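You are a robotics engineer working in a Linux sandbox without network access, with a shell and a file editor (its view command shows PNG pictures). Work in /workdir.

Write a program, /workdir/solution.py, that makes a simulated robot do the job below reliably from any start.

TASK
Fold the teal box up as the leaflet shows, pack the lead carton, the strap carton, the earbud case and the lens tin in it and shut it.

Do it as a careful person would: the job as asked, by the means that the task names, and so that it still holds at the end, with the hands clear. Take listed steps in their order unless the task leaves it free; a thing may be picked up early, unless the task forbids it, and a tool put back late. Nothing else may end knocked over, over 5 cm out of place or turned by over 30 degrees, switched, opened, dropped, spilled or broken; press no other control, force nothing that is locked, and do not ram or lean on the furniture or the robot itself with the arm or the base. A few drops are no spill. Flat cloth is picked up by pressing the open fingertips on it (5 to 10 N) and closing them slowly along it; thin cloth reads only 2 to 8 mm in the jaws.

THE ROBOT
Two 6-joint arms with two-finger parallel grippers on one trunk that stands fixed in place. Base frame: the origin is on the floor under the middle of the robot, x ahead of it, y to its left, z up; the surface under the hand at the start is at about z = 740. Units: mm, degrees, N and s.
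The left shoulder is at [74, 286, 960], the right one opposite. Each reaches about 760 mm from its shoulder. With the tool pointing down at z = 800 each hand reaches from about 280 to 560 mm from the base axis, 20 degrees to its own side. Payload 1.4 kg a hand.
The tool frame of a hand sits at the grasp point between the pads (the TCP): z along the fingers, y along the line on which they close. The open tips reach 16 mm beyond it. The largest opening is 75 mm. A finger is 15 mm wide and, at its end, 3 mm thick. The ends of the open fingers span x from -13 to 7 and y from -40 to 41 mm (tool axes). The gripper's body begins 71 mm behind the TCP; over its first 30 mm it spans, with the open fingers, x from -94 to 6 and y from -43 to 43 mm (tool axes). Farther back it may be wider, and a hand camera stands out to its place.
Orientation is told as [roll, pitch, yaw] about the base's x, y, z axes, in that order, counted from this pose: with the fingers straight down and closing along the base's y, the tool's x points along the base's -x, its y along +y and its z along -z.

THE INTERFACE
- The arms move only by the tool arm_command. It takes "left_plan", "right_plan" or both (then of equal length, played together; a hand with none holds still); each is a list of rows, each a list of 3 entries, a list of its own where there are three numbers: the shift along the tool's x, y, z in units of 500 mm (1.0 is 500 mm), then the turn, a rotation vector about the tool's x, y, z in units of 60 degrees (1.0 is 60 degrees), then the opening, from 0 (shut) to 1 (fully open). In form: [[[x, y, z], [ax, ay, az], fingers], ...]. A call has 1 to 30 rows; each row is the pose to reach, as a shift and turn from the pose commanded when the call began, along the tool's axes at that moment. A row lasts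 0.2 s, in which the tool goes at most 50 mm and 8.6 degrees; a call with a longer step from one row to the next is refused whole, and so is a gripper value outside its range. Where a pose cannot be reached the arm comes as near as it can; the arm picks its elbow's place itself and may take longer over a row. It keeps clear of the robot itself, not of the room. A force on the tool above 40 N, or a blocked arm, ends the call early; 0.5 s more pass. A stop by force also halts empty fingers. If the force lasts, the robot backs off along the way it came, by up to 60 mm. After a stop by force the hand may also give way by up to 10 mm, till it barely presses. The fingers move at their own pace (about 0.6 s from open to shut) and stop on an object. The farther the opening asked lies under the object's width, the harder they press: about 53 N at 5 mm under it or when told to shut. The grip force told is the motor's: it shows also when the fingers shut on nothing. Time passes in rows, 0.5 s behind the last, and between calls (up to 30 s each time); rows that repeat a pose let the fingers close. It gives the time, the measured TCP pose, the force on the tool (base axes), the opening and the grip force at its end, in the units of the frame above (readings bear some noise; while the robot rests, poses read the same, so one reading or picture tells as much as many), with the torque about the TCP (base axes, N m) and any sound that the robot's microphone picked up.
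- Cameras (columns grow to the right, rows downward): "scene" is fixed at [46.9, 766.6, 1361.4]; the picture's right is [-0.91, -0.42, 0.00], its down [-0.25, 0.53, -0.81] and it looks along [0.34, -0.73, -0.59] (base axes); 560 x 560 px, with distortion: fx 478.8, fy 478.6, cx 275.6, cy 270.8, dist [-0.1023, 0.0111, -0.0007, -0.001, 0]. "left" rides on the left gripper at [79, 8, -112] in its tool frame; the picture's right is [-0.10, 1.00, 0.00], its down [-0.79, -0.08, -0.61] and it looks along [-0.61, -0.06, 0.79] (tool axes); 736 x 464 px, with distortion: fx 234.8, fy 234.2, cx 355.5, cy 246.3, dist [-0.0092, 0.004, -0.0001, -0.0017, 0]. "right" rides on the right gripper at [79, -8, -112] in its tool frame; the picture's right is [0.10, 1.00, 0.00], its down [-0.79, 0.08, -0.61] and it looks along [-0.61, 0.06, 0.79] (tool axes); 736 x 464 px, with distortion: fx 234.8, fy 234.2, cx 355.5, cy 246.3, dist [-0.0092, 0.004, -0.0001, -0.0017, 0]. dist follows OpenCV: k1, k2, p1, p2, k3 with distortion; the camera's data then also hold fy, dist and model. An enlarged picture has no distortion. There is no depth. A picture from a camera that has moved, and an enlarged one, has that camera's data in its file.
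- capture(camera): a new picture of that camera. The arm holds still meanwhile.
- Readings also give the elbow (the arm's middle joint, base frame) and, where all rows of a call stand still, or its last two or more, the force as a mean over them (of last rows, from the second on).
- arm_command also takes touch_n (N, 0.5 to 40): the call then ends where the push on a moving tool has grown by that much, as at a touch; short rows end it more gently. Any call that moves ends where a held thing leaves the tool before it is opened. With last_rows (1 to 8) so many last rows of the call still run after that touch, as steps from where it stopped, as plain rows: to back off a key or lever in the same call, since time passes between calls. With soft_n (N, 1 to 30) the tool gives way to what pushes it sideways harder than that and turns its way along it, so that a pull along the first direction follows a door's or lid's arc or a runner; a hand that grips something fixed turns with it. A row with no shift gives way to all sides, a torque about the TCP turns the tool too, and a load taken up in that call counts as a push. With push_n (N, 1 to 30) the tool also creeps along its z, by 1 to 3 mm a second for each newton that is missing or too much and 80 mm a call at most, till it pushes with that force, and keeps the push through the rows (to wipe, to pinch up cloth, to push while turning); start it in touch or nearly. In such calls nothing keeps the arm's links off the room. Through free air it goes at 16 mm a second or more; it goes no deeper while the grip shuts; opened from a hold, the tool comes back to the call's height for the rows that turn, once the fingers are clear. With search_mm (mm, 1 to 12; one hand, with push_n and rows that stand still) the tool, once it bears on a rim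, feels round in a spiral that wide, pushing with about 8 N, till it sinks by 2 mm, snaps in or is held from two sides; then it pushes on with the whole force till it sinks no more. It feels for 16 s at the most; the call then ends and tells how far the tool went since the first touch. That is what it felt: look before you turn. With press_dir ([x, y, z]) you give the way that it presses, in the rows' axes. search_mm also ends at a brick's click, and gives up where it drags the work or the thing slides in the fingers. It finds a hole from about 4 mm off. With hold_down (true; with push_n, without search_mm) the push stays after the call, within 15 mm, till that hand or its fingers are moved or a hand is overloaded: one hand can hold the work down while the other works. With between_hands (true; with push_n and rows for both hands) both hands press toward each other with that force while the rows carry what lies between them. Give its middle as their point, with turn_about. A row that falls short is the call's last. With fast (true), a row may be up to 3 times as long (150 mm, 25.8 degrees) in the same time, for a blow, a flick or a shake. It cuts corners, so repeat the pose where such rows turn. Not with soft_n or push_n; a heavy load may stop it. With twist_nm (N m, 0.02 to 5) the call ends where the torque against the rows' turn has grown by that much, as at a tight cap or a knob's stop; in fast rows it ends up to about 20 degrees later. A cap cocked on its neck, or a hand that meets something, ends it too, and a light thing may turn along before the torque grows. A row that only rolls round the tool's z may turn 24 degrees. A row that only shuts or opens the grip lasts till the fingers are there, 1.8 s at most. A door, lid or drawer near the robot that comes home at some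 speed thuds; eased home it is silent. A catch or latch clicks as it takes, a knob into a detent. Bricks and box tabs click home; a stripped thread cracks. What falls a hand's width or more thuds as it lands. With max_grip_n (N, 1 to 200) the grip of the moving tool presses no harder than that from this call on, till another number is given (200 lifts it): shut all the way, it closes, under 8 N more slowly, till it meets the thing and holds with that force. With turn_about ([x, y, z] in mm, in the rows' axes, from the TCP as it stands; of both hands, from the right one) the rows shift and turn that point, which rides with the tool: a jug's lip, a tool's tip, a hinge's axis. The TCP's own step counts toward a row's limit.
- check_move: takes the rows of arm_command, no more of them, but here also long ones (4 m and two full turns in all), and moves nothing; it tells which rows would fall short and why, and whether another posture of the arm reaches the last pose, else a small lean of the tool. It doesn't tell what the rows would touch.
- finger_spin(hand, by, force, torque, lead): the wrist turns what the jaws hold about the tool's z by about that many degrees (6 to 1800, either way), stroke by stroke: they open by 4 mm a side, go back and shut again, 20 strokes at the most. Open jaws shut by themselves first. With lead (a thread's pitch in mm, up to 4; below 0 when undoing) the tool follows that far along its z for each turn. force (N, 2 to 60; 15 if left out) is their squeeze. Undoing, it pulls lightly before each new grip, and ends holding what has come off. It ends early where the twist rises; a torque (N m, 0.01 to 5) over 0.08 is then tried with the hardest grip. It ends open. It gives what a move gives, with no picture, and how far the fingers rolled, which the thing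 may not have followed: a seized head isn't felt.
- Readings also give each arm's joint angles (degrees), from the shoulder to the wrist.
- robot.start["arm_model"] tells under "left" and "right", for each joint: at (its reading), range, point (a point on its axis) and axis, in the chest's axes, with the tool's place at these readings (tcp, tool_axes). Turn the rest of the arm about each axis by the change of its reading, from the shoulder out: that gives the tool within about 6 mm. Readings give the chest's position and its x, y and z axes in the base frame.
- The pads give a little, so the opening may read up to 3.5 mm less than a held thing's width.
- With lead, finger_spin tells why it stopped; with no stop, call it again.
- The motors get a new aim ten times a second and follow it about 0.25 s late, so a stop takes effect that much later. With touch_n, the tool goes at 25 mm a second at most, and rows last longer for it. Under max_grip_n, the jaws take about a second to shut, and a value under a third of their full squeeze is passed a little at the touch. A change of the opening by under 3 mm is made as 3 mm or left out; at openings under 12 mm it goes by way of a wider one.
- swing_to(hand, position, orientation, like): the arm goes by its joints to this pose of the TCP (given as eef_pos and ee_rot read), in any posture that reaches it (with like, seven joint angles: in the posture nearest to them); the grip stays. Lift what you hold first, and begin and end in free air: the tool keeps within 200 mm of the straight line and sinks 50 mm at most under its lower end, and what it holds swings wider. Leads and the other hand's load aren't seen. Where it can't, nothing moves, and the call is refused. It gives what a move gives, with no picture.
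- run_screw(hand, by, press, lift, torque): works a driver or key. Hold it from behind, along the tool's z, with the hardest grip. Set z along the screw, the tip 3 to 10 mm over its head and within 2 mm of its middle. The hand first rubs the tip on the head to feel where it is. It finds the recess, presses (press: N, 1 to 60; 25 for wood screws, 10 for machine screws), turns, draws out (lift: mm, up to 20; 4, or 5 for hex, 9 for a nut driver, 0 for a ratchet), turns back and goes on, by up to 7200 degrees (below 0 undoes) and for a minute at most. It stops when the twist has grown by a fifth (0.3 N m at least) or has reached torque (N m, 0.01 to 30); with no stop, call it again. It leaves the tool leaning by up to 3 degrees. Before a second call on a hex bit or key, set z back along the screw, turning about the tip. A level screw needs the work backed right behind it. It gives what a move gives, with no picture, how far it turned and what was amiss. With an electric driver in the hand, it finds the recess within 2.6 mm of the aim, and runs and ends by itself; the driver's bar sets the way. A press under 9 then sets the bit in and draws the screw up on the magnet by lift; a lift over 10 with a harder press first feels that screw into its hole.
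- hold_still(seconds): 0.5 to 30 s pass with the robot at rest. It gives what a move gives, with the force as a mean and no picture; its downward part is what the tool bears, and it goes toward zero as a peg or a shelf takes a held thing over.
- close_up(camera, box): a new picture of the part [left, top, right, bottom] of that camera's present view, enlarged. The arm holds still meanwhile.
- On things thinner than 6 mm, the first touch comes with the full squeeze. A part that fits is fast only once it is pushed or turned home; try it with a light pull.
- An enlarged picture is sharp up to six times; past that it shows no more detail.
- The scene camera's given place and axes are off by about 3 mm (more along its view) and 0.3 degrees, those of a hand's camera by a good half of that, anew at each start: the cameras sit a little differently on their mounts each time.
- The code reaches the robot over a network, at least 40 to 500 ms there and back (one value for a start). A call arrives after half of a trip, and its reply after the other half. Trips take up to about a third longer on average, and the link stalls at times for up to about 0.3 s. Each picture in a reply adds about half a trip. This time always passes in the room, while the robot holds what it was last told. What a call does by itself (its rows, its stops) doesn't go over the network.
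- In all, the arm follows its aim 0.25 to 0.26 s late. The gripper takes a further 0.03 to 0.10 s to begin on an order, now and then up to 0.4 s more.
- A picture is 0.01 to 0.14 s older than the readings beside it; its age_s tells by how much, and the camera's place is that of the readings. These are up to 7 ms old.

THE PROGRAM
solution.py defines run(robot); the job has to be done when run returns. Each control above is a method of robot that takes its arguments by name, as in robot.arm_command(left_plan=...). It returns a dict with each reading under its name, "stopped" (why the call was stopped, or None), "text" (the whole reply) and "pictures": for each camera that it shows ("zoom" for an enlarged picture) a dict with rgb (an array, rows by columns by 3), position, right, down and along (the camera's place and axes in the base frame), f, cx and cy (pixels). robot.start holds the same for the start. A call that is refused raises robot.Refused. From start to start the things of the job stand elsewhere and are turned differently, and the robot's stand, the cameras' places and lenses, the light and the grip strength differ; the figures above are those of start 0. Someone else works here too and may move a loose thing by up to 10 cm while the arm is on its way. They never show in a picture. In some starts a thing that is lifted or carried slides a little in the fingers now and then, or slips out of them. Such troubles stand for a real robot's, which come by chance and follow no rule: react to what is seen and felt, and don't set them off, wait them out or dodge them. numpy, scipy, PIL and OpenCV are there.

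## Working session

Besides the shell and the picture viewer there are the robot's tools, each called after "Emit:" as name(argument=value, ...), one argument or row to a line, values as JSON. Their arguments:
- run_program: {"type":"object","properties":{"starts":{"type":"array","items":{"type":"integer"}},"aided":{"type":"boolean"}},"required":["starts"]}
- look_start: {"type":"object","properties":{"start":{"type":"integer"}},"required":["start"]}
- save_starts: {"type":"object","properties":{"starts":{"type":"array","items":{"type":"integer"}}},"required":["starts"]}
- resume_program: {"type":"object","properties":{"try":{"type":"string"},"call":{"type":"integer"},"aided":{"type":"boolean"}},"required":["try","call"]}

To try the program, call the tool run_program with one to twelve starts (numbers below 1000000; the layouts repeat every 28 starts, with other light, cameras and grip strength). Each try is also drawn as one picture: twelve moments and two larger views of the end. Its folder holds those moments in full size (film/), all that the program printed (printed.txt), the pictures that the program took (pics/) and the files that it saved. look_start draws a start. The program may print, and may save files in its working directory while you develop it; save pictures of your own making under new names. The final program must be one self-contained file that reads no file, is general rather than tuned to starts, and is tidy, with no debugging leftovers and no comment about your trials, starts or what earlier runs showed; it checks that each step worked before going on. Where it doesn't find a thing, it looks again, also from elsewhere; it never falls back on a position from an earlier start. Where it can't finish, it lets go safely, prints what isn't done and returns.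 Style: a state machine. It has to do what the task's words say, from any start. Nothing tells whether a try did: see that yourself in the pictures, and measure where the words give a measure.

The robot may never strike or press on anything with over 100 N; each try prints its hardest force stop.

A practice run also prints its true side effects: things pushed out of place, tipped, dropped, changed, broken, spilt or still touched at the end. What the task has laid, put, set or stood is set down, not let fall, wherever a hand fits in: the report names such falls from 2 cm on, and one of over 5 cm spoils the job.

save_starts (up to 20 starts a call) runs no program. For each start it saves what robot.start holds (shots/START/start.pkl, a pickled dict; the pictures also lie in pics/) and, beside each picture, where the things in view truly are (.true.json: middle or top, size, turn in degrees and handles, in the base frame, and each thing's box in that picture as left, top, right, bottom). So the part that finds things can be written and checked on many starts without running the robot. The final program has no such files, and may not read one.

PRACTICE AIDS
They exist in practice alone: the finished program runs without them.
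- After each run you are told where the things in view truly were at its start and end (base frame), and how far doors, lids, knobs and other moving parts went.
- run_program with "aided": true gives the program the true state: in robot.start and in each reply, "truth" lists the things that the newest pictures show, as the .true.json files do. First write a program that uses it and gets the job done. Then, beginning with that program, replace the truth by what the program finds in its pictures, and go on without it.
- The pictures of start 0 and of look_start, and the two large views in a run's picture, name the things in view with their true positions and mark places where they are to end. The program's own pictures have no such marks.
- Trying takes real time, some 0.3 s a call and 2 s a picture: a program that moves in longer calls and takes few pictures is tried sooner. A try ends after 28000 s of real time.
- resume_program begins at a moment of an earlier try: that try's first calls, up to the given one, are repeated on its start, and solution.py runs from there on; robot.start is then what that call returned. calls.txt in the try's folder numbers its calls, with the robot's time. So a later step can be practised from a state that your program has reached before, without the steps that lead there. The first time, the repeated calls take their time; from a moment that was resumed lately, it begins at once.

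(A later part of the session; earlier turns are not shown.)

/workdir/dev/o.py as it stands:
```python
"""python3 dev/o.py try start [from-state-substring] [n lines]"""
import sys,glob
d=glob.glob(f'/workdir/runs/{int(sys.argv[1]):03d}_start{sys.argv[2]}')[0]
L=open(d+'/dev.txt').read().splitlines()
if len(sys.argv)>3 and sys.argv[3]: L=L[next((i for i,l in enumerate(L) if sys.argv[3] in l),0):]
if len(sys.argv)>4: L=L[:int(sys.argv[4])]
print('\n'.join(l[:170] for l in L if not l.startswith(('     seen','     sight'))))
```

Emit:
run_program(
  starts=[21,4,6,0,24,13,19,18],
  aided=true,
)

```text
start 21: the program ran to its end; ended at 3078 s after 1149 calls; force stops 0; side effects: none; picture: runs/108_start21/film.png
truly, at the start (base frame, mm): teal box middle [425.0, 74.0, 742.0], turned -12.0 degrees; lead carton middle [290.0, -280.0, 750.0], turned 10.0 degrees; teal box inside top [426.0, 76.0, 743.0], turned -12.0 degrees; strap carton middle [261.0, -156.0, 748.0], turned -124.0 degrees; earbud case middle [482.0, -197.0, 750.0], turned -115.0 degrees; lens tin middle [395.0, -191.0, 749.0], turned 164.0 degrees; teal box left side middle [305.0, 98.0, 742.0], turned to -0.0 degrees (shut 90.0, open 0.0); teal box left front ear middle [284.0, -2.0, 742.0], turned to -0.0 degrees (shut 90.0, open 0.0); teal box inner wall middle [393.0, -85.0, 742.0], turned to 0.0 degrees (shut 90.0, open 0.0); teal box left back ear middle [325.0, 199.0, 742.0], turned to -0.0 degrees (shut 90.0, open 0.0); small yellow plug middle [457.0, -461.0, 744.0], turned -90.0 degrees; teal box wall top middle [399.0, -57.0, 742.0], turned to -0.0 degrees (shut 90.0, open 0.0); teal box front wall middle [405.0, -27.0, 742.0], turned to 0.0 degrees (shut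 90.0, open 0.0); yellow lead middle [337.0, -485.0, 742.0]; large yellow plug middle [458.0, -509.0, 744.0], turned -90.0 degrees; teal box back wall middle [446.0, 175.0, 742.0], turned to -0.1 degrees (shut 90.0, open 0.0)
truly, at the end (base frame, mm): teal box middle [427.0, -108.0, 741.0], turned -1.0 degrees; lead carton middle [462.0, -118.0, 753.0], turned 1.0 degrees; teal box inside top [427.0, -107.0, 743.0], turned -1.0 degrees; strap carton middle [376.0, -123.0, 751.0], turned 178.0 degrees
truly, parts that move: teal box left side turns from 90 (shut) to 0 (open) degrees: -0 at the start, -0 to 149.6 on the way, 85.3 at the end; teal box left front ear turns from 90 (shut) to 0 (open) degrees: -0 at the start, -32.5 to 149.1 on the way, 87.4 at the end; teal box inner wall turns from 90 (shut) to 0 (open) degrees: 0 at the start, 0 to 123.7 on the way, 62 at the end; teal box left back ear turns from 90 (shut) to 0 (open) degrees: -0 at the start, -32.9 to 149.3 on the way, 88 at the end; teal box wall top turns from 90 (shut) to 0 (open) degrees: -0 at the start, -1 to 85.6 on the way, 48.6 at the end; teal box front wall turns from 90 (shut) to 0 (open) degrees: 0 at the start, -1.9 to 90.6 on the way, 50.3 at the end; teal box back wall turns from 90 (shut) to 0 (open) degrees: -0.1 at the start, -1.9 to 91 on the way, 46.2 at the end; teal box right front ear turns from 90 (shut) to 0 (open) degrees: -0 at the start, -29.2 to 133.9 on the way, 89.4 at the end
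Trouble in 'fold the near side wall': the strap carton is no longer where it was.
Trouble in 'fold the far side wall': the left hand has not got the card between its pads.
Trouble in 'fold the far side wall': the left hand has not got the card between its pads.
Trouble in 'fold the flap': the left hand has not got the card between its pads.
Trouble in 'fold the flap': the left hand has not got the card between its pads.
Trouble in 'fold the flap': the left hand has not got the card between its pads.
Trouble in 'fold the flap': the left hand has not got the card between its pads.
Trouble in 'shut the lid': the right hand does not see the box as expected.
Trouble in 'shut the lid': the right hand does not see the box as expected.
Trouble in 'shut the lid': the right hand does not see the box as expected.
Trouble after 'shut the lid': the box is not to be seen.
Trouble in 'shut the lid': the right hand does not see the box as expected.
Trouble after 'shut the lid': the box is not to be seen.
Trouble in 'shut the lid': the right hand does not see the box as expected.
Trouble after 'shut the lid': the box is not to be seen.
Trouble in 'shut the lid': the right hand does not see the box as expected.
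Trouble after 'shut the lid': the box is not to be seen.
Trouble in 'shut the lid': the right hand does not see the box as expected.
Trouble after 'shut the lid': the box is not to be seen.
Not done: shut the lid.

start 4: the program ran to its end; ended at 2823 s after 1179 calls; force stops 2, the hardest at 40 N; side effects: none; picture: runs/108_start4/film.png
truly, at the start (base frame, mm): teal box middle [455.0, 130.0, 741.0], turned 7.0 degrees; lead carton middle [529.0, -162.0, 750.0], turned -53.0 degrees; teal box inside top [455.0, 132.0, 743.0], turned 7.0 degrees; strap carton middle [489.0, -53.0, 751.0], turned -91.0 degrees; earbud case middle [391.0, -218.0, 750.0], turned -175.0 degrees; lens tin middle [615.0, -84.0, 749.0], turned 29.0 degrees; teal box left side middle [333.0, 114.0, 741.0], turned to 0.0 degrees (shut 90.0, open 0.0); teal box left front ear middle [346.0, 13.0, 741.0], turned to -0.0 degrees (shut 90.0, open 0.0); teal box left back ear middle [320.0, 216.0, 741.0], turned to 0.0 degrees (shut 90.0, open 0.0); teal box front wall middle [468.0, 28.0, 741.0], turned to -0.0 degrees (shut 90.0, open 0.0); teal box wall top middle [472.0, -2.0, 741.0], turned to -0.0 degrees (shut 90.0, open 0.0); teal box back wall middle [442.0, 232.0, 741.0], turned to 0.0 degrees (shut 90.0, open 0.0); teal box inner wall middle [476.0, -31.0, 741.0], turned to 0.0 degrees (shut 90.0, open 0.0); teal box left lid wing middle [318.0, 319.0, 741.0], turned to 0.0 degrees (shut 90.0, open 0.0); teal box right side middle [577.0, 146.0, 741.0], turned to -0.0 degrees (shut 90.0, open 0.0); teal box lid middle [429.0, 330.0, 741.0], turned to 0.0 degrees (shut 90.0, open 0.0)
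truly, at the end (base frame, mm): teal box middle [431.0, -2.0, 741.0], turned -3.0 degrees; lead carton middle [462.0, -16.0, 753.0], turned -179.0 degrees; strap carton middle [383.0, -19.0, 751.0], turned 178.0 degrees; earbud case middle [393.0, 29.0, 753.0], turned 178.0 degrees
truly, parts that move: teal box left side turns from 90 (shut) to 0 (open) degrees: 0 at the start, 0 to 161.9 on the way, 90.2 at the end; teal box left front ear turns from 90 (shut) to 0 (open) degrees: -0 at the start, -75.5 to 150.1 on the way, 87.6 at the end; teal box left back ear turns from 90 (shut) to 0 (open) degrees: 0 at the start, -75.7 to 150.4 on the way, 88.1 at the end; teal box front wall turns from 90 (shut) to 0 (open) degrees: -0 at the start, -4.3 to 91.1 on the way, 12.6 at the end; teal box wall top turns from 90 (shut) to 0 (open) degrees: -0 at the start, -0.2 to 85.4 on the way, 30.2 at the end; teal box back wall turns from 90 (shut) to 0 (open) degrees: 0 at the start, -1.2 to 90.5 on the way, 47.2 at the end; teal box inner wall turns from 90 (shut) to 0 (open) degrees: 0 at the start, -0.1 to 129 on the way, 66.8 at the end; teal box left lid wing turns from 90 (shut) to 0 (open) degrees: 0 at the start, 0 to 146.6 on the way, 86.4 at the end
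Trouble in 'fold the near side wall': the strap carton is no longer where it was.
Trouble in 'fold the near side wall': the strap carton is no longer where it was.
Trouble in 'fold the near side wall': the strap carton is no longer where it was.
Trouble in 'fold the far side wall': a move ended early: stopped in row 16 (left hand): the force on the tool passed its limit at 40 N (the readings a
Trouble in 'turn the near front ear in': the right hand does not see the box as expected.
Trouble in 'lock the front wall': a move ended early: stopped in row 7 (right hand): the force on the tool passed its limit at 40 N (the readings are 
Trouble in 'fold the flap': the left hand has not got the card between its pads.
Trouble in 'shut the lid': the lid does not come to the right height.
Trouble in 'shut the lid': the lid does not come to the right height.
Trouble in 'shut the lid': the right hand does not see the box as expected.
Trouble in 'shut the lid': the left hand cannot reach [424.  30. 807.].
Trouble in 'shut the lid': the left hand cannot reach [419.  33. 806.].
Trouble in 'fold the flap': the right hand has not got the card between its pads.
Trouble in 'shut the lid': the right hand does not see the box as expected.
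Trouble in 'fold the flap': the right hand does not see the box as expected.
Trouble in 'fold the flap': the right hand does not see the box as expected.
Trouble in 'fold the flap': the right hand has not got the card between its pads.
Trouble in 'fold the flap': the right hand does not see the box as expected.
Not done: fold the flap, pack the things, shut the lid.

start 6: the program ran to its end; ended at 1956 s after 809 calls; force stops 0; side effects: none; picture: runs/108_start6/film.png
truly, at the start (base frame, mm): teal box middle [526.0, 80.0, 741.0], turned 18.0 degrees; lead carton middle [549.0, -358.0, 750.0], turned 5.0 degrees; teal box inside top [525.0, 81.0, 743.0], turned 18.0 degrees; strap carton middle [432.0, -143.0, 748.0], turned -178.0 degrees; earbud case middle [495.0, -219.0, 750.0], turned 13.0 degrees; lens tin middle [621.0, -219.0, 749.0], turned 92.0 degrees; teal box left back ear middle [378.0, 140.0, 741.0], turned to 0.0 degrees (shut 90.0, open 0.0); teal box left side middle [409.0, 42.0, 741.0], turned to 0.0 degrees (shut 90.0, open 0.0); teal box left front ear middle [440.0, -55.0, 741.0], turned to -0.0 degrees (shut 90.0, open 0.0); teal box left lid wing middle [357.0, 240.0, 741.0], turned to 0.0 degrees (shut 90.0, open 0.0); teal box back wall middle [495.0, 178.0, 741.0], turned to -0.0 degrees (shut 90.0, open 0.0); teal box lid middle [465.0, 272.0, 741.0], turned to 0.0 degrees (shut 90.0, open 0.0); teal box inner wall middle [576.0, -75.0, 741.0], turned to -0.0 degrees (shut 90.0, open 0.0); teal box wall top middle [567.0, -47.0, 741.0], turned to -0.0 degrees (shut 90.0, open 0.0); teal box front wall middle [557.0, -19.0, 741.0], turned to -0.0 degrees (shut 90.0, open 0.0); teal box lid flap middle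 [436.0, 361.0, 741.0], turned to 0.0 degrees (shut 90.0, open 0.0)
truly, at the end (base frame, mm): teal box middle [426.0, -1.0, 741.0], turned 1.0 degrees; lead carton middle [469.0, -30.0, 753.0], turned 1.0 degrees; teal box inside top [426.0, 1.0, 743.0], turned 1.0 degrees; strap carton middle [385.0, -33.0, 751.0], turned -178.0 degrees; earbud case middle [387.0, 22.0, 753.0], turned 1.0 degrees
truly, parts that move: teal box left back ear turns from 90 (shut) to 0 (open) degrees: 0 at the start, -55.3 to 149.2 on the way, 89.5 at the end; teal box left side turns from 90 (shut) to 0 (open) degrees: 0 at the start, 0 to 156.1 on the way, 89.7 at the end; teal box left front ear turns from 90 (shut) to 0 (open) degrees: -0 at the start, -55.1 to 148.7 on the way, 89.6 at the end; teal box left lid wing turns from 90 (shut) to 0 (open) degrees: 0 at the start, 0 to 149.8 on the way, 88.1 at the end; teal box back wall turns from 90 (shut) to 0 (open) degrees: -0 at the start, -10.8 to 90.5 on the way, 87.7 at the end; teal box lid turns from 90 (shut) to 0 (open) degrees: 0 at the start, -0.7 to 94.9 on the way, 94.9 at the end; teal box inner wall turns from 90 (shut) to 0 (open) degrees: -0 at the start, -1 to 127.8 on the way, 102.9 at the end; teal box wall top turns from 90 (shut) to 0 (open) degrees: -0 at the start, -0.3 to 86.9 on the way, 76.1 at the end
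Trouble in 'lock the front wall': the right hand does not see the box as expected.
Trouble in 'shut the lid': the left hand cannot reach [421.  75. 807.].
The box is folded, packed and shut.

start 0: the program ran to its end; ended at 1706 s after 659 calls; force stops 2, the hardest at 40 N; side effects: none; picture: runs/108_start0/film.png
truly, at the start (base frame, mm): teal box middle [411.0, 96.0, 741.0], turned 8.0 degrees; lead carton middle [417.0, -174.0, 750.0], turned 153.0 degrees; teal box inside top [411.0, 98.0, 743.0], turned 8.0 degrees; strap carton middle [302.0, -185.0, 748.0], turned 4.0 degrees; earbud case middle [382.0, -249.0, 750.0], turned 7.0 degrees; lens tin middle [555.0, -209.0, 749.0], turned -145.0 degrees; teal box left side middle [289.0, 79.0, 741.0], turned to 0.0 degrees (shut 90.0, open 0.0); teal box left front ear middle [303.0, -22.0, 741.0], turned to -0.0 degrees (shut 90.0, open 0.0); teal box left back ear middle [275.0, 181.0, 741.0], turned to 0.0 degrees (shut 90.0, open 0.0); teal box front wall middle [425.0, -6.0, 741.0], turned to -0.0 degrees (shut 90.0, open 0.0); teal box wall top middle [429.0, -36.0, 741.0], turned to -0.0 degrees (shut 90.0, open 0.0); teal box back wall middle [397.0, 199.0, 741.0], turned to -0.0 degrees (shut 90.0, open 0.0); teal box inner wall middle [434.0, -65.0, 741.0], turned to -0.0 degrees (shut 90.0, open 0.0); teal box left lid wing middle [271.0, 283.0, 741.0], turned to 0.0 degrees (shut 90.0, open 0.0); teal box lid middle [383.0, 296.0, 741.0], turned to 0.0 degrees (shut 90.0, open 0.0); teal box right side middle [533.0, 113.0, 741.0], turned to 0.0 degrees (shut 90.0, open 0.0)
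truly, at the end (base frame, mm): teal box middle [503.0, -35.0, 741.0], turned 19.0 degrees; lead carton middle [305.0, -382.0, 750.0], turned -178.0 degrees; teal box inside top [503.0, -34.0, 743.0], turned 19.0 degrees; strap carton middle [304.0, -311.0, 748.0], turned 1.0 degrees; earbud case middle [382.0, -249.0, 750.0], turned 7.0 degrees
truly, parts that move: teal box left side turns from 90 (shut) to 0 (open) degrees: 0 at the start, 0 to 149.3 on the way, 88.8 at the end; teal box left front ear turns from 90 (shut) to 0 (open) degrees: -0 at the start, -31.2 to 149.4 on the way, 87.5 at the end; teal box left back ear turns from 90 (shut) to 0 (open) degrees: 0 at the start, -31.6 to 149.2 on the way, 87 at the end; teal box front wall turns from 90 (shut) to 0 (open) degrees: -0 at the start, -1.1 to 90.5 on the way, 15.4 at the end; teal box wall top turns from 90 (shut) to 0 (open) degrees: -0 at the start, -0.2 to 79.6 on the way, 35.9 at the end; teal box back wall turns from 90 (shut) to 0 (open) degrees: -0 at the start, -4.2 to 90.5 on the way, 38.4 at the end; teal box inner wall turns from 90 (shut) to 0 (open) degrees: -0 at the start, -0 to 128.9 on the way, 63.9 at the end; teal box left lid wing turns from 90 (shut) to 0 (open) degrees: 0 at the start, 0 to 150.8 on the way, 89 at the end
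Trouble in 'turn the near front ear in': a move ended early: stopped in row 2 (left hand): the force on the tool passed its limit at 40 N (the reading
Trouble in 'fold the front wall': a move ended early: stopped in row 6 (right hand): the force on the tool passed its limit at 40 N (the readings are 
Trouble in 'fold the far wing': the right hand does not see the box as expected.
Trouble in 'fold the far wing': the right hand does not see the box as expected.
Trouble in 'fold the far wing': the right hand does not see the box as expected.
Trouble in 'fold the far wing': the right hand does not see the box as expected.
Trouble in 'fold the far wing': the right hand has not got the card between its pads.
Trouble in 'fold the far wing': the right hand has not got the card between its pads.
Trouble in 'fold the far wing': the right hand does not see the box as expected.
Not done: fold the far wing, fold the flap, pack the things, shut the lid.

start 24: the program ran to its end; ended at 319 s after 145 calls; force stops 0; side effects: none; picture: runs/108_start24/film.png
truly, at the start (base frame, mm): teal box middle [366.0, 320.0, 741.0], turned 29.0 degrees; lead carton middle [277.0, 42.0, 750.0], turned 108.0 degrees; teal box inside top [365.0, 322.0, 743.0], turned 29.0 degrees; strap carton middle [373.0, 11.0, 748.0], turned -166.0 degrees; earbud case middle [499.0, 28.0, 750.0], turned -11.0 degrees; lens tin middle [347.0, -156.0, 749.0], turned -60.0 degrees; yellow lead middle [337.0, -335.0, 742.0]; teal box left side middle [258.0, 261.0, 741.0], turned to 0.0 degrees (shut 90.0, open 0.0); large yellow plug middle [458.0, -359.0, 744.0], turned -90.0 degrees; small red plug middle [457.0, -421.0, 744.0], turned -90.0 degrees; teal box left front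 ear middle [307.0, 171.0, 741.0], turned to -0.0 degrees (shut 90.0, open 0.0); small yellow plug middle [457.0, -311.0, 744.0], turned -90.0 degrees; teal box front wall middle [415.0, 230.0, 741.0], turned to -0.0 degrees (shut 90.0, open 0.0); teal box left back ear middle [209.0, 351.0, 741.0], turned to 0.0 degrees (shut 90.0, open 0.0); teal box wall top middle [430.0, 203.0, 741.0], turned to -0.0 degrees (shut 90.0, open 0.0); teal box back wall middle [316.0, 411.0, 741.0], turned to -0.0 degrees (shut 90.0, open 0.0)
truly, at the end (base frame, mm): teal box middle [366.0, 320.0, 741.0], turned 29.0 degrees; lead carton middle [277.0, 42.0, 750.0], turned 108.0 degrees; teal box inside top [365.0, 322.0, 743.0], turned 29.0 degrees; strap carton middle [373.0, 11.0, 748.0], turned -166.0 degrees; earbud case middle [499.0, 28.0, 750.0], turned -11.0 degrees; lens tin middle [309.0, -242.0, 749.0], turned 19.0 degrees
truly, parts that move: teal box left side turns from 90 (shut) to 0 (open) degrees: 0 at the start, 0 to 0 on the way, 0 at the end; teal box left front ear turns from 90 (shut) to 0 (open) degrees: -0 at the start, -0 to -0 on the way, -0 at the end; teal box front wall turns from 90 (shut) to 0 (open) degrees: -0 at the start, -0 to -0 on the way, -0 at the end; teal box left back ear turns from 90 (shut) to 0 (open) degrees: 0 at the start, 0 to 0 on the way, 0 at the end; teal box wall top turns from 90 (shut) to 0 (open) degrees: -0 at the start, -0 to -0 on the way, -0 at the end; teal box back wall turns from 90 (shut) to 0 (open) degrees: -0 at the start, -0 to -0 on the way, -0 at the end; teal box inner wall turns from 90 (shut) to 0 (open) degrees: -0 at the start, -0 to -0 on the way, -0 at the end; teal box right front ear turns from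 90 (shut) to 0 (open) degrees: -0 at the start, -0 to -0 on the way, -0 at the end
Trouble in 'fold the near side wall': the lead carton is no longer where it was.
Trouble in 'fold the near side wall': the lead carton is no longer where it was.
Trouble in 'fold the near side wall': the lead carton is no longer where it was.
Trouble in 'fold the near side wall': the lead carton is no longer where it was.
Trouble in 'fold the near side wall': the lead carton is no longer where it was.
Trouble in 'fold the near side wall': the lead carton is no longer where it was.
Trouble in 'fold the near side wall': the lead carton is no longer where it was.
Not done: fold the near side wall, fold the far side wall, turn the near back ear in, turn the far back ear in, turn the near front ear in, turn the f

start 13: the program ran to its end; ended at 2589 s after 1100 calls; force stops 0; side effects: none; picture: runs/108_start13/film.png
truly, at the start (base frame, mm): teal box middle [408.0, 222.0, 741.0], turned -2.0 degrees; lead carton middle [307.0, 8.0, 752.0], turned 44.0 degrees; teal box inside top [409.0, 224.0, 743.0], turned -2.0 degrees; strap carton middle [447.0, -49.0, 748.0], turned 55.0 degrees; earbud case middle [327.0, -90.0, 750.0], turned 180.0 degrees; lens tin middle [569.0, -43.0, 749.0], turned 65.0 degrees; teal box left side middle [285.0, 227.0, 741.0], turned to 0.0 degrees (shut 90.0, open 0.0); teal box front wall middle [404.0, 119.0, 741.0], turned to -0.0 degrees (shut 90.0, open 0.0); teal box left front ear middle [281.0, 125.0, 741.0], turned to -0.0 degrees (shut 90.0, open 0.0); yellow lead middle [387.0, -385.0, 742.0]; teal box wall top middle [403.0, 89.0, 741.0], turned to 0.0 degrees (shut 90.0, open 0.0); teal box inner wall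 middle [401.0, 60.0, 741.0], turned to 0.0 degrees (shut 90.0, open 0.0); teal box back wall middle [413.0, 325.0, 741.0], turned to 0.0 degrees (shut 90.0, open 0.0); teal box left back ear middle [290.0, 330.0, 741.0], turned to 0.0 degrees (shut 90.0, open 0.0); teal box right side middle [532.0, 217.0, 741.0], turned to -0.0 degrees (shut 90.0, open 0.0); teal box right front ear middle [527.0, 114.0, 742.0], turned to -0.0 degrees (shut 90.0, open 0.0)
truly, at the end (base frame, mm): teal box middle [432.0, -157.0, 741.0], turned -1.0 degrees; lead carton middle [479.0, -168.0, 753.0], turned -1.0 degrees; strap carton middle [390.0, -174.0, 751.0], turned -1.0 degrees
truly, parts that move: teal box left side turns from 90 (shut) to 0 (open) degrees: 0 at the start, 0 to 147.1 on the way, 87.6 at the end; teal box front wall turns from 90 (shut) to 0 (open) degrees: -0 at the start, -2.7 to 90.8 on the way, 46.7 at the end; teal box left front ear turns from 90 (shut) to 0 (open) degrees: -0 at the start, -24.9 to 149 on the way, 87.1 at the end; teal box wall top turns from 90 (shut) to 0 (open) degrees: 0 at the start, -0.2 to 87.8 on the way, 48.1 at the end; teal box inner wall turns from 90 (shut) to 0 (open) degrees: 0 at the start, 0 to 125.3 on the way, 70.4 at the end; teal box back wall turns from 90 (shut) to 0 (open) degrees: 0 at the start, -1.7 to 90.5 on the way, 46 at the end; teal box left back ear turns from 90 (shut) to 0 (open) degrees: 0 at the start, -25.2 to 148.4 on the way, 87.3 at the end; teal box right side turns from 90 (shut) to 0 (open) degrees: -0 at the start, -0 to 148.3 on the way, 87.4 at the end
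Trouble in 'shut the lid': the right hand does not see the box as expected.
Trouble in 'shut the lid': the right hand does not see the box as expected.
Trouble in 'fold the flap': the left hand cannot reach the place.
Trouble in 'shut the lid': the right hand does not see the box as expected.
Trouble in 'shut the lid': the right hand does not see the box as expected.
Trouble in 'shut the lid': the right hand does not see the box as expected.
Trouble in 'shut the lid': the right hand does not see the box as expected.
Trouble in 'shut the lid': the right hand does not see the box as expected.
Not done: shut the lid.

start 19: the program ran to its end; ended at 431 s after 194 calls; force stops 0; side effects: none; picture: runs/108_start19/film.png
truly, at the start (base frame, mm): teal box middle [423.0, 229.0, 741.0], turned 1.0 degrees; lead carton middle [386.0, -80.0, 750.0], turned 45.0 degrees; teal box inside top [423.0, 231.0, 743.0], turned 1.0 degrees; strap carton middle [631.0, -160.0, 748.0], turned -58.0 degrees; earbud case middle [598.0, -39.0, 750.0], turned -107.0 degrees; lens tin middle [547.0, -162.0, 749.0], turned -83.0 degrees; teal box left front ear middle [302.0, 124.0, 741.0], turned to -0.0 degrees (shut 90.0, open 0.0); teal box left side middle [299.0, 227.0, 741.0], turned to -0.0 degrees (shut 90.0, open 0.0); teal box front wall middle [425.0, 126.0, 741.0], turned to -0.0 degrees (shut 90.0, open 0.0); teal box wall top middle [425.0, 96.0, 741.0], turned to -0.0 degrees (shut 90.0, open 0.0); yellow lead middle [437.0, -385.0, 742.0]; teal box inner wall middle [426.0, 66.0, 741.0], turned to -0.0 degrees (shut 90.0, open 0.0); teal box left back ear middle [298.0, 329.0, 741.0], turned to 0.0 degrees (shut 90.0, open 0.0); teal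 box back wall middle [421.0, 332.0, 741.0], turned to -0.0 degrees (shut 90.0, open 0.0); teal box right front ear middle [548.0, 129.0, 741.0], turned to -0.0 degrees (shut 90.0, open 0.0); teal box right side middle [546.0, 231.0, 741.0], turned to 0.0 degrees (shut 90.0, open 0.0)
truly, at the end (base frame, mm): teal box middle [423.0, 229.0, 741.0], turned 1.0 degrees; lead carton middle [353.0, -247.0, 750.0], turned -2.0 degrees; teal box inside top [423.0, 231.0, 743.0], turned 1.0 degrees; strap carton middle [631.0, -160.0, 748.0], turned -58.0 degrees; earbud case middle [449.0, -84.0, 750.0], turned -107.0 degrees; lens tin middle [429.0, -251.0, 749.0], turned -2.0 degrees
truly, parts that move: teal box left front ear turns from 90 (shut) to 0 (open) degrees: -0 at the start, -0 to -0 on the way, -0 at the end; teal box left side turns from 90 (shut) to 0 (open) degrees: -0 at the start, -0 to -0 on the way, -0 at the end; teal box front wall turns from 90 (shut) to 0 (open) degrees: -0 at the start, -0 to -0 on the way, -0 at the end; teal box wall top turns from 90 (shut) to 0 (open) degrees: -0 at the start, -0 to -0 on the way, -0 at the end; teal box inner wall turns from 90 (shut) to 0 (open) degrees: -0 at the start, -0 to -0 on the way, -0 at the end; teal box left back ear turns from 90 (shut) to 0 (open) degrees: 0 at the start, 0 to 0 on the way, 0 at the end; teal box back wall turns from 90 (shut) to 0 (open) degrees: -0 at the start, -0 to -0 on the way, -0 at the end; teal box right front ear turns from 90 (shut) to 0 (open) degrees: -0 at the start, -0 to -0 on the way, -0 at the end
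Trouble in 'fold the near side wall': a move ended early: stopped in row 5 (right hand): the held thing left the tool; the commanded pose is now the m
Trouble in 'fold the near side wall': the earbud case is no longer where it was.
Trouble in 'fold the near side wall': the earbud case is no longer where it was.
Trouble in 'fold the near side wall': the earbud case is no longer where it was.
Trouble in 'fold the near side wall': the earbud case is no longer where it was.
Trouble in 'fold the near side wall': the earbud case is no longer where it was.
Trouble in 'fold the near side wall': the earbud case is no longer where it was.
Not done: fold the near side wall, fold the far side wall, turn the near back ear in, turn the far back ear in, turn the near front ear in, turn the f

start 18: the program ran to its end; ended at 2037 s after 846 calls; force stops 0; side effects: none; picture: runs/108_start18/film.png
truly, at the start (base frame, mm): teal box middle [454.0, 106.0, 742.0], turned 170.0 degrees; lead carton middle [364.0, -331.0, 750.0], turned 145.0 degrees; teal box inside top [454.0, 105.0, 743.0], turned 170.0 degrees; strap carton middle [256.0, -303.0, 748.0], turned 67.0 degrees; earbud case middle [546.0, -336.0, 750.0], turned 54.0 degrees; lens tin middle [556.0, -248.0, 749.0], turned 50.0 degrees; teal box right back ear middle [315.0, 28.0, 742.0], turned to -0.0 degrees (shut 90.0, open 0.0); teal box right lid wing middle [308.0, -75.0, 741.0], turned to -0.0 degrees (shut 90.0, open 0.0); teal box lid flap middle [402.0, -184.0, 741.0], turned to -0.0 degrees (shut 90.0, open 0.0); teal box right side middle [333.0, 128.0, 742.0], turned to -0.0 degrees (shut 90.0, open 0.0); teal box back wall middle [436.0, 5.0, 742.0], turned to -0.1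 degrees (shut 90.0, open 0.0); teal box lid middle [419.0, -92.0, 741.0], turned to 0.1 degrees (shut 90.0, open 0.0); yellow lead middle [337.0, -485.0, 742.0]; small yellow plug middle [457.0, -461.0, 744.0], turned -90.0 degrees; teal box right front ear middle [352.0, 229.0, 742.0], turned to -0.0 degrees (shut 90.0, open 0.0); teal box left lid wing middle [528.0, -115.0, 741.0], turned to -0.0 degrees (shut 90.0, open 0.0)
truly, at the end (base frame, mm): teal box middle [425.0, -28.0, 741.0], turned 1.0 degrees; strap carton middle [376.0, -59.0, 751.0], turned 3.0 degrees
truly, parts that move: teal box right back ear turns from 90 (shut) to 0 (open) degrees: -0 at the start, -25 to 148.9 on the way, 89.3 at the end; teal box right lid wing turns from 90 (shut) to 0 (open) degrees: -0 at the start, -0 to 150.6 on the way, 88.5 at the end; teal box lid flap turns from 90 (shut) to 0 (open) degrees: -0 at the start, -22 to 105.9 on the way, 84.9 at the end; teal box right side turns from 90 (shut) to 0 (open) degrees: -0 at the start, -0 to 146.9 on the way, 89.7 at the end; teal box back wall turns from 90 (shut) to 0 (open) degrees: -0.1 at the start, -1.9 to 90.5 on the way, 87.7 at the end; teal box lid turns from 90 (shut) to 0 (open) degrees: 0.1 at the start, -0.6 to 94.9 on the way, 94.9 at the end; teal box right front ear turns from 90 (shut) to 0 (open) degrees: -0 at the start, -24.8 to 137.3 on the way, 89.6 at the end; teal box left lid wing turns from 90 (shut) to 0 (open) degrees: -0 at the start, -0 to 139.5 on the way, 88.1 at the end
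Trouble in 'shut the lid': the lid does not come to the right height.
Trouble in 'shut the lid': the lid does not come to the right height.
Trouble in 'fold the flap': the left hand cannot reach the place.
Trouble in 'shut the lid': the right hand does not see the box as expected.
The box is folded, packed and shut.
```

```bash
cd /workdir; python3 dev/o.py 108 0 "turn the near front" 48 | cut -c1-140
```

```text
== turn the near front ear in [243] t=605
[258] S 0.92 [379  32] -14 err [0. 5.] -1  | off 
     left front ear -10.7 88.8
Trouble in 'turn the near front ear in': a move ended early: stopped in row 2 (left hand): the force on the tool passed its limit at 40 N (t
[293] S 0.94 [380  33] -14 err [1. 5.] -1 LFE=53 | off 
== turn the near front ear in [293] t=724
     left front ear 52.7 150.0
[317] S 0.94 [379  33] -14 err [1. 5.] -1 LFE=90 | off 
== turn the far front ear in [317] t=792
     right front ear -10.9 150.0
[343] S 0.98 [376  36] -20 err [0. 5.] -1 RFE=77 | off 
== fold the front wall [343] t=866
[358] S 0.94 [382  29] -6 err [1. 3.] 0  | off 
     squeeze 36 0 13.7 8.0 [-0.9 -1.2 21.2]
     rolled -9.4 0.2 [-6.2 -5.7 20.1]
[375] r 181 0.87 inner=8 | true inner=13
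     front 110 16
Trouble in 'fold the front wall': a move ended early: stopped in row 6 (right hand): the force on the tool passed its limit at 40 N (the rea
[399] S 0.97 [380  31] -7 err [1. 5.] -1 front=-1 inner=11 | off 
== fold the front wall [399] t=997
     front 110 16
     taken 8.8 3.5 52.4 [-0.7 -3.3  3.8]
[424] S 0.96 [381  31] -7 err [1. 5.] -1 front=40 inner=35 | off 
== lock the front wall [424] t=1075
     pinched 18.6
     press 14 [-66.2 -71.6  25.2] [-0.9  0.1 20.1] 12.5 2
[452] S 0.94 [381  31] -7 err [1. 4.] -1 front=87 inner=98 | off 
== crease the back wall [452] t=1154
[467] S 0.84 [375  24] -6 err [1. 3.] 0 back=33 | off 
== raise the back wall [467] t=1205
[491] S 0.91 [419 -44] 1 err [1. 1.] 0 back=44 lid=5 | off 
== fold the near wing [491] t=1273
     left wing 15.1 152.0
[518] S 0.85 [493 -51] 25 err [1. 2.] -1 back=42 LW=70 | off 
== fold the near wing [518] t=1347
     left wing 70.0 152.0
[548] S 0.58 [494 -94] 22 err [  7. -19.] 0 back=35 LW=82 | off 
== fold the far wing [548] t=1438
```

```bash
cd /workdir && python3 dev/o.py 108 13 "lock the front" 36 | cut -c1-140; grep -A6 "fold the near side wall \[" runs/108_start24/dev.txt | sed -n 1,16p | cut -c1-120
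```

```text
== lock the front wall [430] t=929
     pinched 18.8
     press 14 [-68.8 -75.4  31.3] [-1.2 -1.1 23.2] 12.5 0
     press 20 [-70.1 -77.9  27.7] [-2.6 -2.3 28.9] 12.5 2
[459] S 0.95 [385  28] -7 err [1. 7.] 1 front=86 inner=96 | off 
== crease the back wall [459] t=1002
[474] S 0.84 [386  25] -6 err [2. 7.] 2 back=32 | off 
== raise the back wall [474] t=1049
[498] S 0.86 [418 -42] 0 err [3. 2.] 2 back=44 lid=6 | off 
== fold the near wing [498] t=1109
     left wing 15.0 152.0
[525] S 0.94 [495 -52] 25 err [4. 0.] 1 back=40 LW=77 | off 
== fold the far wing [525] t=1175
     right wing 1.3 152.0
[552] S 0.86 [441 -34] 31 err [2. 4.] 2 back=37 RW=93 | off 
== fold the flap [552] t=1244
[578] S 0.70 [418 -41] -1 err [2. 6.] 1 back=35 flap=35 | off 
== fold the flap [578] t=1308
[604] S 0.84 [418 -40] -1 err [2. 5.] 1 back=31 flap=65 | off 
== pack the things [604] t=1365
     picked 44.7 30.9
== fold the near side wall [34] t=73
     seen earb 0.99 stra 0.97 lead 0.97 lens 0.94 lens 0.77 earb 0.71
     sight lens tin 97.7 [-0.3 -7.7  0. ]
     sight lens tin 97.8 [-0.9 -0.5  0. ]
     picked 44.4 26.2
     seen earb 0.99 lead 0.97 stra 0.96 lens 0.94 lens 0.77 earb 0.71
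     sight lead carton 46.0 [-3.2 -2.4  0. ]
--
== fold the near side wall [67] t=139
     seen earb 0.99 lead 0.97 stra 0.97 lens 0.94 lens 0.77 earb 0.71 lead 0.60
     sight lead carton 48.2 [-4.5  0.9  0. ]
Trouble in 'fold the near side wall': the lead carton is no longer where it was.
[80] S 0.91 [347 324] 29 err [-3.  4.] 0 LS=-0 LFE=1 LBE=1 | off 
== fold the near side wall [80] t=169
     seen earb 0.99 lead 0.97 stra 0.96 lens 0.94 lens 0.77 earb 0.71
     sight lead carton 47.7 [-0.7 -9.1  0. ]
```

```bash
cd /workdir && python3 dev/o.py 108 13 "== shut" 14 | cut -c1-190; python3 dev/o.py 108 21 "== fold the flap" 40 | grep -v picked | cut -c1-170 | head -34; python3 dev/o.py 108 18 "== shut" 40 | cut -c1-150
```

```text
== shut the lid [727] t=1563
[742] r 91 0.80 lid=45 flap=32 | true lid=32
[744] r 40 0.28 lid=45 flap=30 | true front=90 top=76 inner=102 back=61 lid=19 LW=78 LFE=90 LBE=87 RFE=90 RBE=87 [ 418 -140  741] -2.0 
Trouble in 'shut the lid': the right hand does not see the box as expected.
[759] S 0.85 [ 422 -124] 1 err [ 5. 12.] 2 back=49 lid=14 flap=83 | off 
== shut the lid [759] t=1651
[774] S 0.79 [420 -40] -1 err [3. 6.] 2  | off 
[789] r 130 0.87 lid=47 flap=40 | true lid=40 flap=61
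[791] r 124 0.83 lid=50 flap=36 | true lid=40 flap=61
[793] r 51 0.29 lid=45 flap=30 | true front=90 top=75 inner=104 back=64 lid=21 LS=89 LW=76 LFE=90 LBE=88 RBE=88 [ 430 -150  741] -4.0 
Trouble in 'shut the lid': the right hand does not see the box as expected.
[812] S 0.82 [ 432 -145] -2 err [2. 4.] 1 back=37 lid=39 flap=35 | off 
== fold the flap [812] t=1799
== fold the flap [631] t=1621
[657] S 0.71 [422 -42] 0 err [-4.  9.] 1 back=35 flap=37 | off 
== fold the flap [657] t=1693
[683] S 0.74 [422 -44] -1 err [-3. 10.] 0 back=31 flap=-4 | off 
== fold the flap [683] t=1760
Trouble in 'fold the flap': the left hand has not got the card between its pads.
[708] S 0.74 [422 -45] -1 err [-3. 10.] 0 back=30 flap=-6 | off 
== fold the flap [708] t=1819
Trouble in 'fold the flap': the left hand has not got the card between its pads.
[733] S 0.76 [421 -45] -1 err [-3.  9.] 1 back=29 flap=-3 | off 
== fold the flap [733] t=1879
Trouble in 'fold the flap': the left hand has not got the card between its pads.
[758] S 0.79 [420 -45] -1 err [-2.  9.] 0 back=28 flap=-6 | off 
== fold the flap [758] t=1938
Trouble in 'fold the flap': the left hand has not got the card between its pads.
[785] S 0.85 [418 -46] -1 err [-3.  9.] 0 back=29 flap=69 | off 
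== pack the things [785] t=1998
== shut the lid [702] t=1647
[717] r 185 0.95 lid=50 flap=60 | true lid=49 flap=58
[719] r 172 0.84 lid=54 flap=62 | true lid=53 flap=58
[721] r 87 0.78 lid=73 flap=63 | true lid=70 flap=58
[723] r 92 0.88 lid=71 flap=76 | true lid=69 flap=58
Trouble in 'shut the lid': the lid does not come to the right height.
[735] S 0.55 [421 -52] 2 err [ 6. 13.] -1 back=70 lid=20 flap=70 | off 
== shut the lid [735] t=1724
[749] r 95 0.73 lid=75 flap=56 | true lid=71 flap=58
[751] r 188 0.98 lid=53 flap=59 | true lid=52 flap=58
[753] r 178 0.94 lid=52 flap=61 | true lid=51 flap=58
[755] r 172 0.92 lid=52 flap=61 | true lid=51 flap=58
Trouble in 'shut the lid': the lid does not come to the right height.
[767] S 0.56 [427 -76] 0 err [ 8. 12.] -2 back=88 lid=-4 flap=14 | off 
== fold the flap [767] t=1810
Trouble in 'fold the flap': the left hand cannot reach the place.
[795] S 0.51 [422 -38] -1 err [4. 5.] -2 back=60 flap=90 | off 
== shut the lid [795] t=1889
[802] r 96 0.48  | true front=90 top=73 inner=106 back=49 lid=40 flap=58 LW=82 LFE=90 LBE=87 RW=89 RFE=90 [426 -31 741] 1.0 
Trouble in 'shut the lid': the right hand does not see the box as expected.
[812] S 0.56 [427 -42] 0 err [9. 2.] -1 back=45 lid=64 flap=80 | off 
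== shut the lid [812] t=1934
[826] r 128 0.96 lid=79 flap=54 | true lid=77 flap=59
[828] r 143 0.92 lid=45 flap=75 | true lid=57 flap=58
[830] r 121 0.86 lid=66 flap=65 | true lid=69 flap=58
[836] r 119 0.92 lid=78 flap=90 | true lid=80 flap=93
[846] S 0.61 [418 -37] -1 err [0. 4.] -2 back=90 lid=92 flap=84 | off 
The box is folded, packed and shut.
== end [846] t=2035
```

```bash
cd /workdir && grep -B1 -A0 "no longer" runs/108_start{4,19,21}/dev.txt | grep sight | cut -c1-90 | head -12; ls runs/108_start24/pics | sed -n 1,200p | grep png | tail -8; ls runs/108_start19/pics | grep png | tail -5;  ls runs/108_start4/pics | grep png | sed -n 20,36p | tr '\n' ' '; grep -A12 "fold the near side wall \[" runs/108_start19/dev.txt | sed -n 1,22p | cut -c1-130 | tail -12
```

```text
runs/108_start4/dev.txt-     sight strap carton 0 0
runs/108_start4/dev.txt-     sight strap carton 51.5 [1.9 8.7 0. ]
runs/108_start4/dev.txt-     sight strap carton 69.5 [-2.8  3.2  0. ]
runs/108_start19/dev.txt-     sight earbud case 63.3 [-9.8  9.1  0. ]
runs/108_start19/dev.txt-     sight earbud case 64.3 [-9.7  5.6  0. ]
runs/108_start19/dev.txt-     sight earbud case 44.3 [-5.2  5.5  0. ]
runs/108_start19/dev.txt-     sight earbud case 0 0
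runs/108_start19/dev.txt-     sight earbud case 44.0 [-6.5  7.5  0. ]
runs/108_start19/dev.txt-     sight earbud case 48.6 [ 0.8 -0.5  0. ]
runs/108_start21/dev.txt-     sight strap carton 0 0
148_zoom.png
152_right.png
160_scene.png
161_zoom.png
162_zoom.png
166_right.png
174_scene.png
175_zoom.png
212_zoom.png
213_zoom.png
217_right.png
226_scene.png
227_zoom.png
043_scene.png 044_zoom.png 045_zoom.png 049_right.png 052_right.png 069_zoom.png 074_right.png 077_right.png 093_zoom.png 097_right.png 1009_scene.png 100_right.png 1010_zoom.png 1011_zoom.png 1014_right.png 1024_scene.png 1025_zoom.png [74] S 0.83 [412 239] 3 err [0. 9.] 2 LS=-1 LFE=-3 LBE=2 | off 
== fold the near side wall [74] t=156
     seen earb 0.98 lead 0.97 lens 0.96 stra 0.95 lens 0.78 earb 0.72 lead 0.65
     sight lens tin 94.9 [ 1.8 -2.8  0. ]
     sight lens tin 93.4 [0.1 0.2 0. ]
     picked 44.5 27.9
     seen earb 0.98 lead 0.97 stra 0.96 lens 0.95 lens 0.78 earb 0.72 lead 0.65
     rake earbud case 50 [-157.3  -49.8    0. ]
     sight earbud case 98.4 [3.8 0.7 0. ]
     sight earbud case 98.2 [1.5 0.7 0. ]
     seen earb 0.99 lead 0.97 stra 0.97 lens 0.96 lens 0.78 earb 0.72 lead 0.65
     sight earbud case 96.0 [ 0.8 -0.5  0. ]
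```

```bash
cd /workdir && ls runs/108_start19/pics | grep right.png | tail -8 | tr '\n' ' '; python3 - <<'E'
import cv2,numpy as np,glob
fs=['runs/108_start24/pics/152_right.png','runs/108_start19/pics/217_right.png','runs/108_start19/pics/227_zoom.png','runs/108_start4/pics/077_right.png','runs/108_start4/pics/100_right.png']
ims=[cv2.imread(f) for f in fs]; ims=[cv2.resize(i,(int(i.shape[1]*300/i.shape[0]),300)) for i in ims]
r=[np.hstack(ims[:3]),np.hstack(ims[3:])]; W=max(x.shape[1] for x in r)
cv2.imwrite('tmp/a.png',np.vstack([np.pad(x,((0,0),(0,W-x.shape[1]),(0,0))) for x in r]))
E
```

```text
135_right.png 138_right.png 154_right.png 157_right.png 173_right.png 188_right.png 202_right.png 217_right.png 
```

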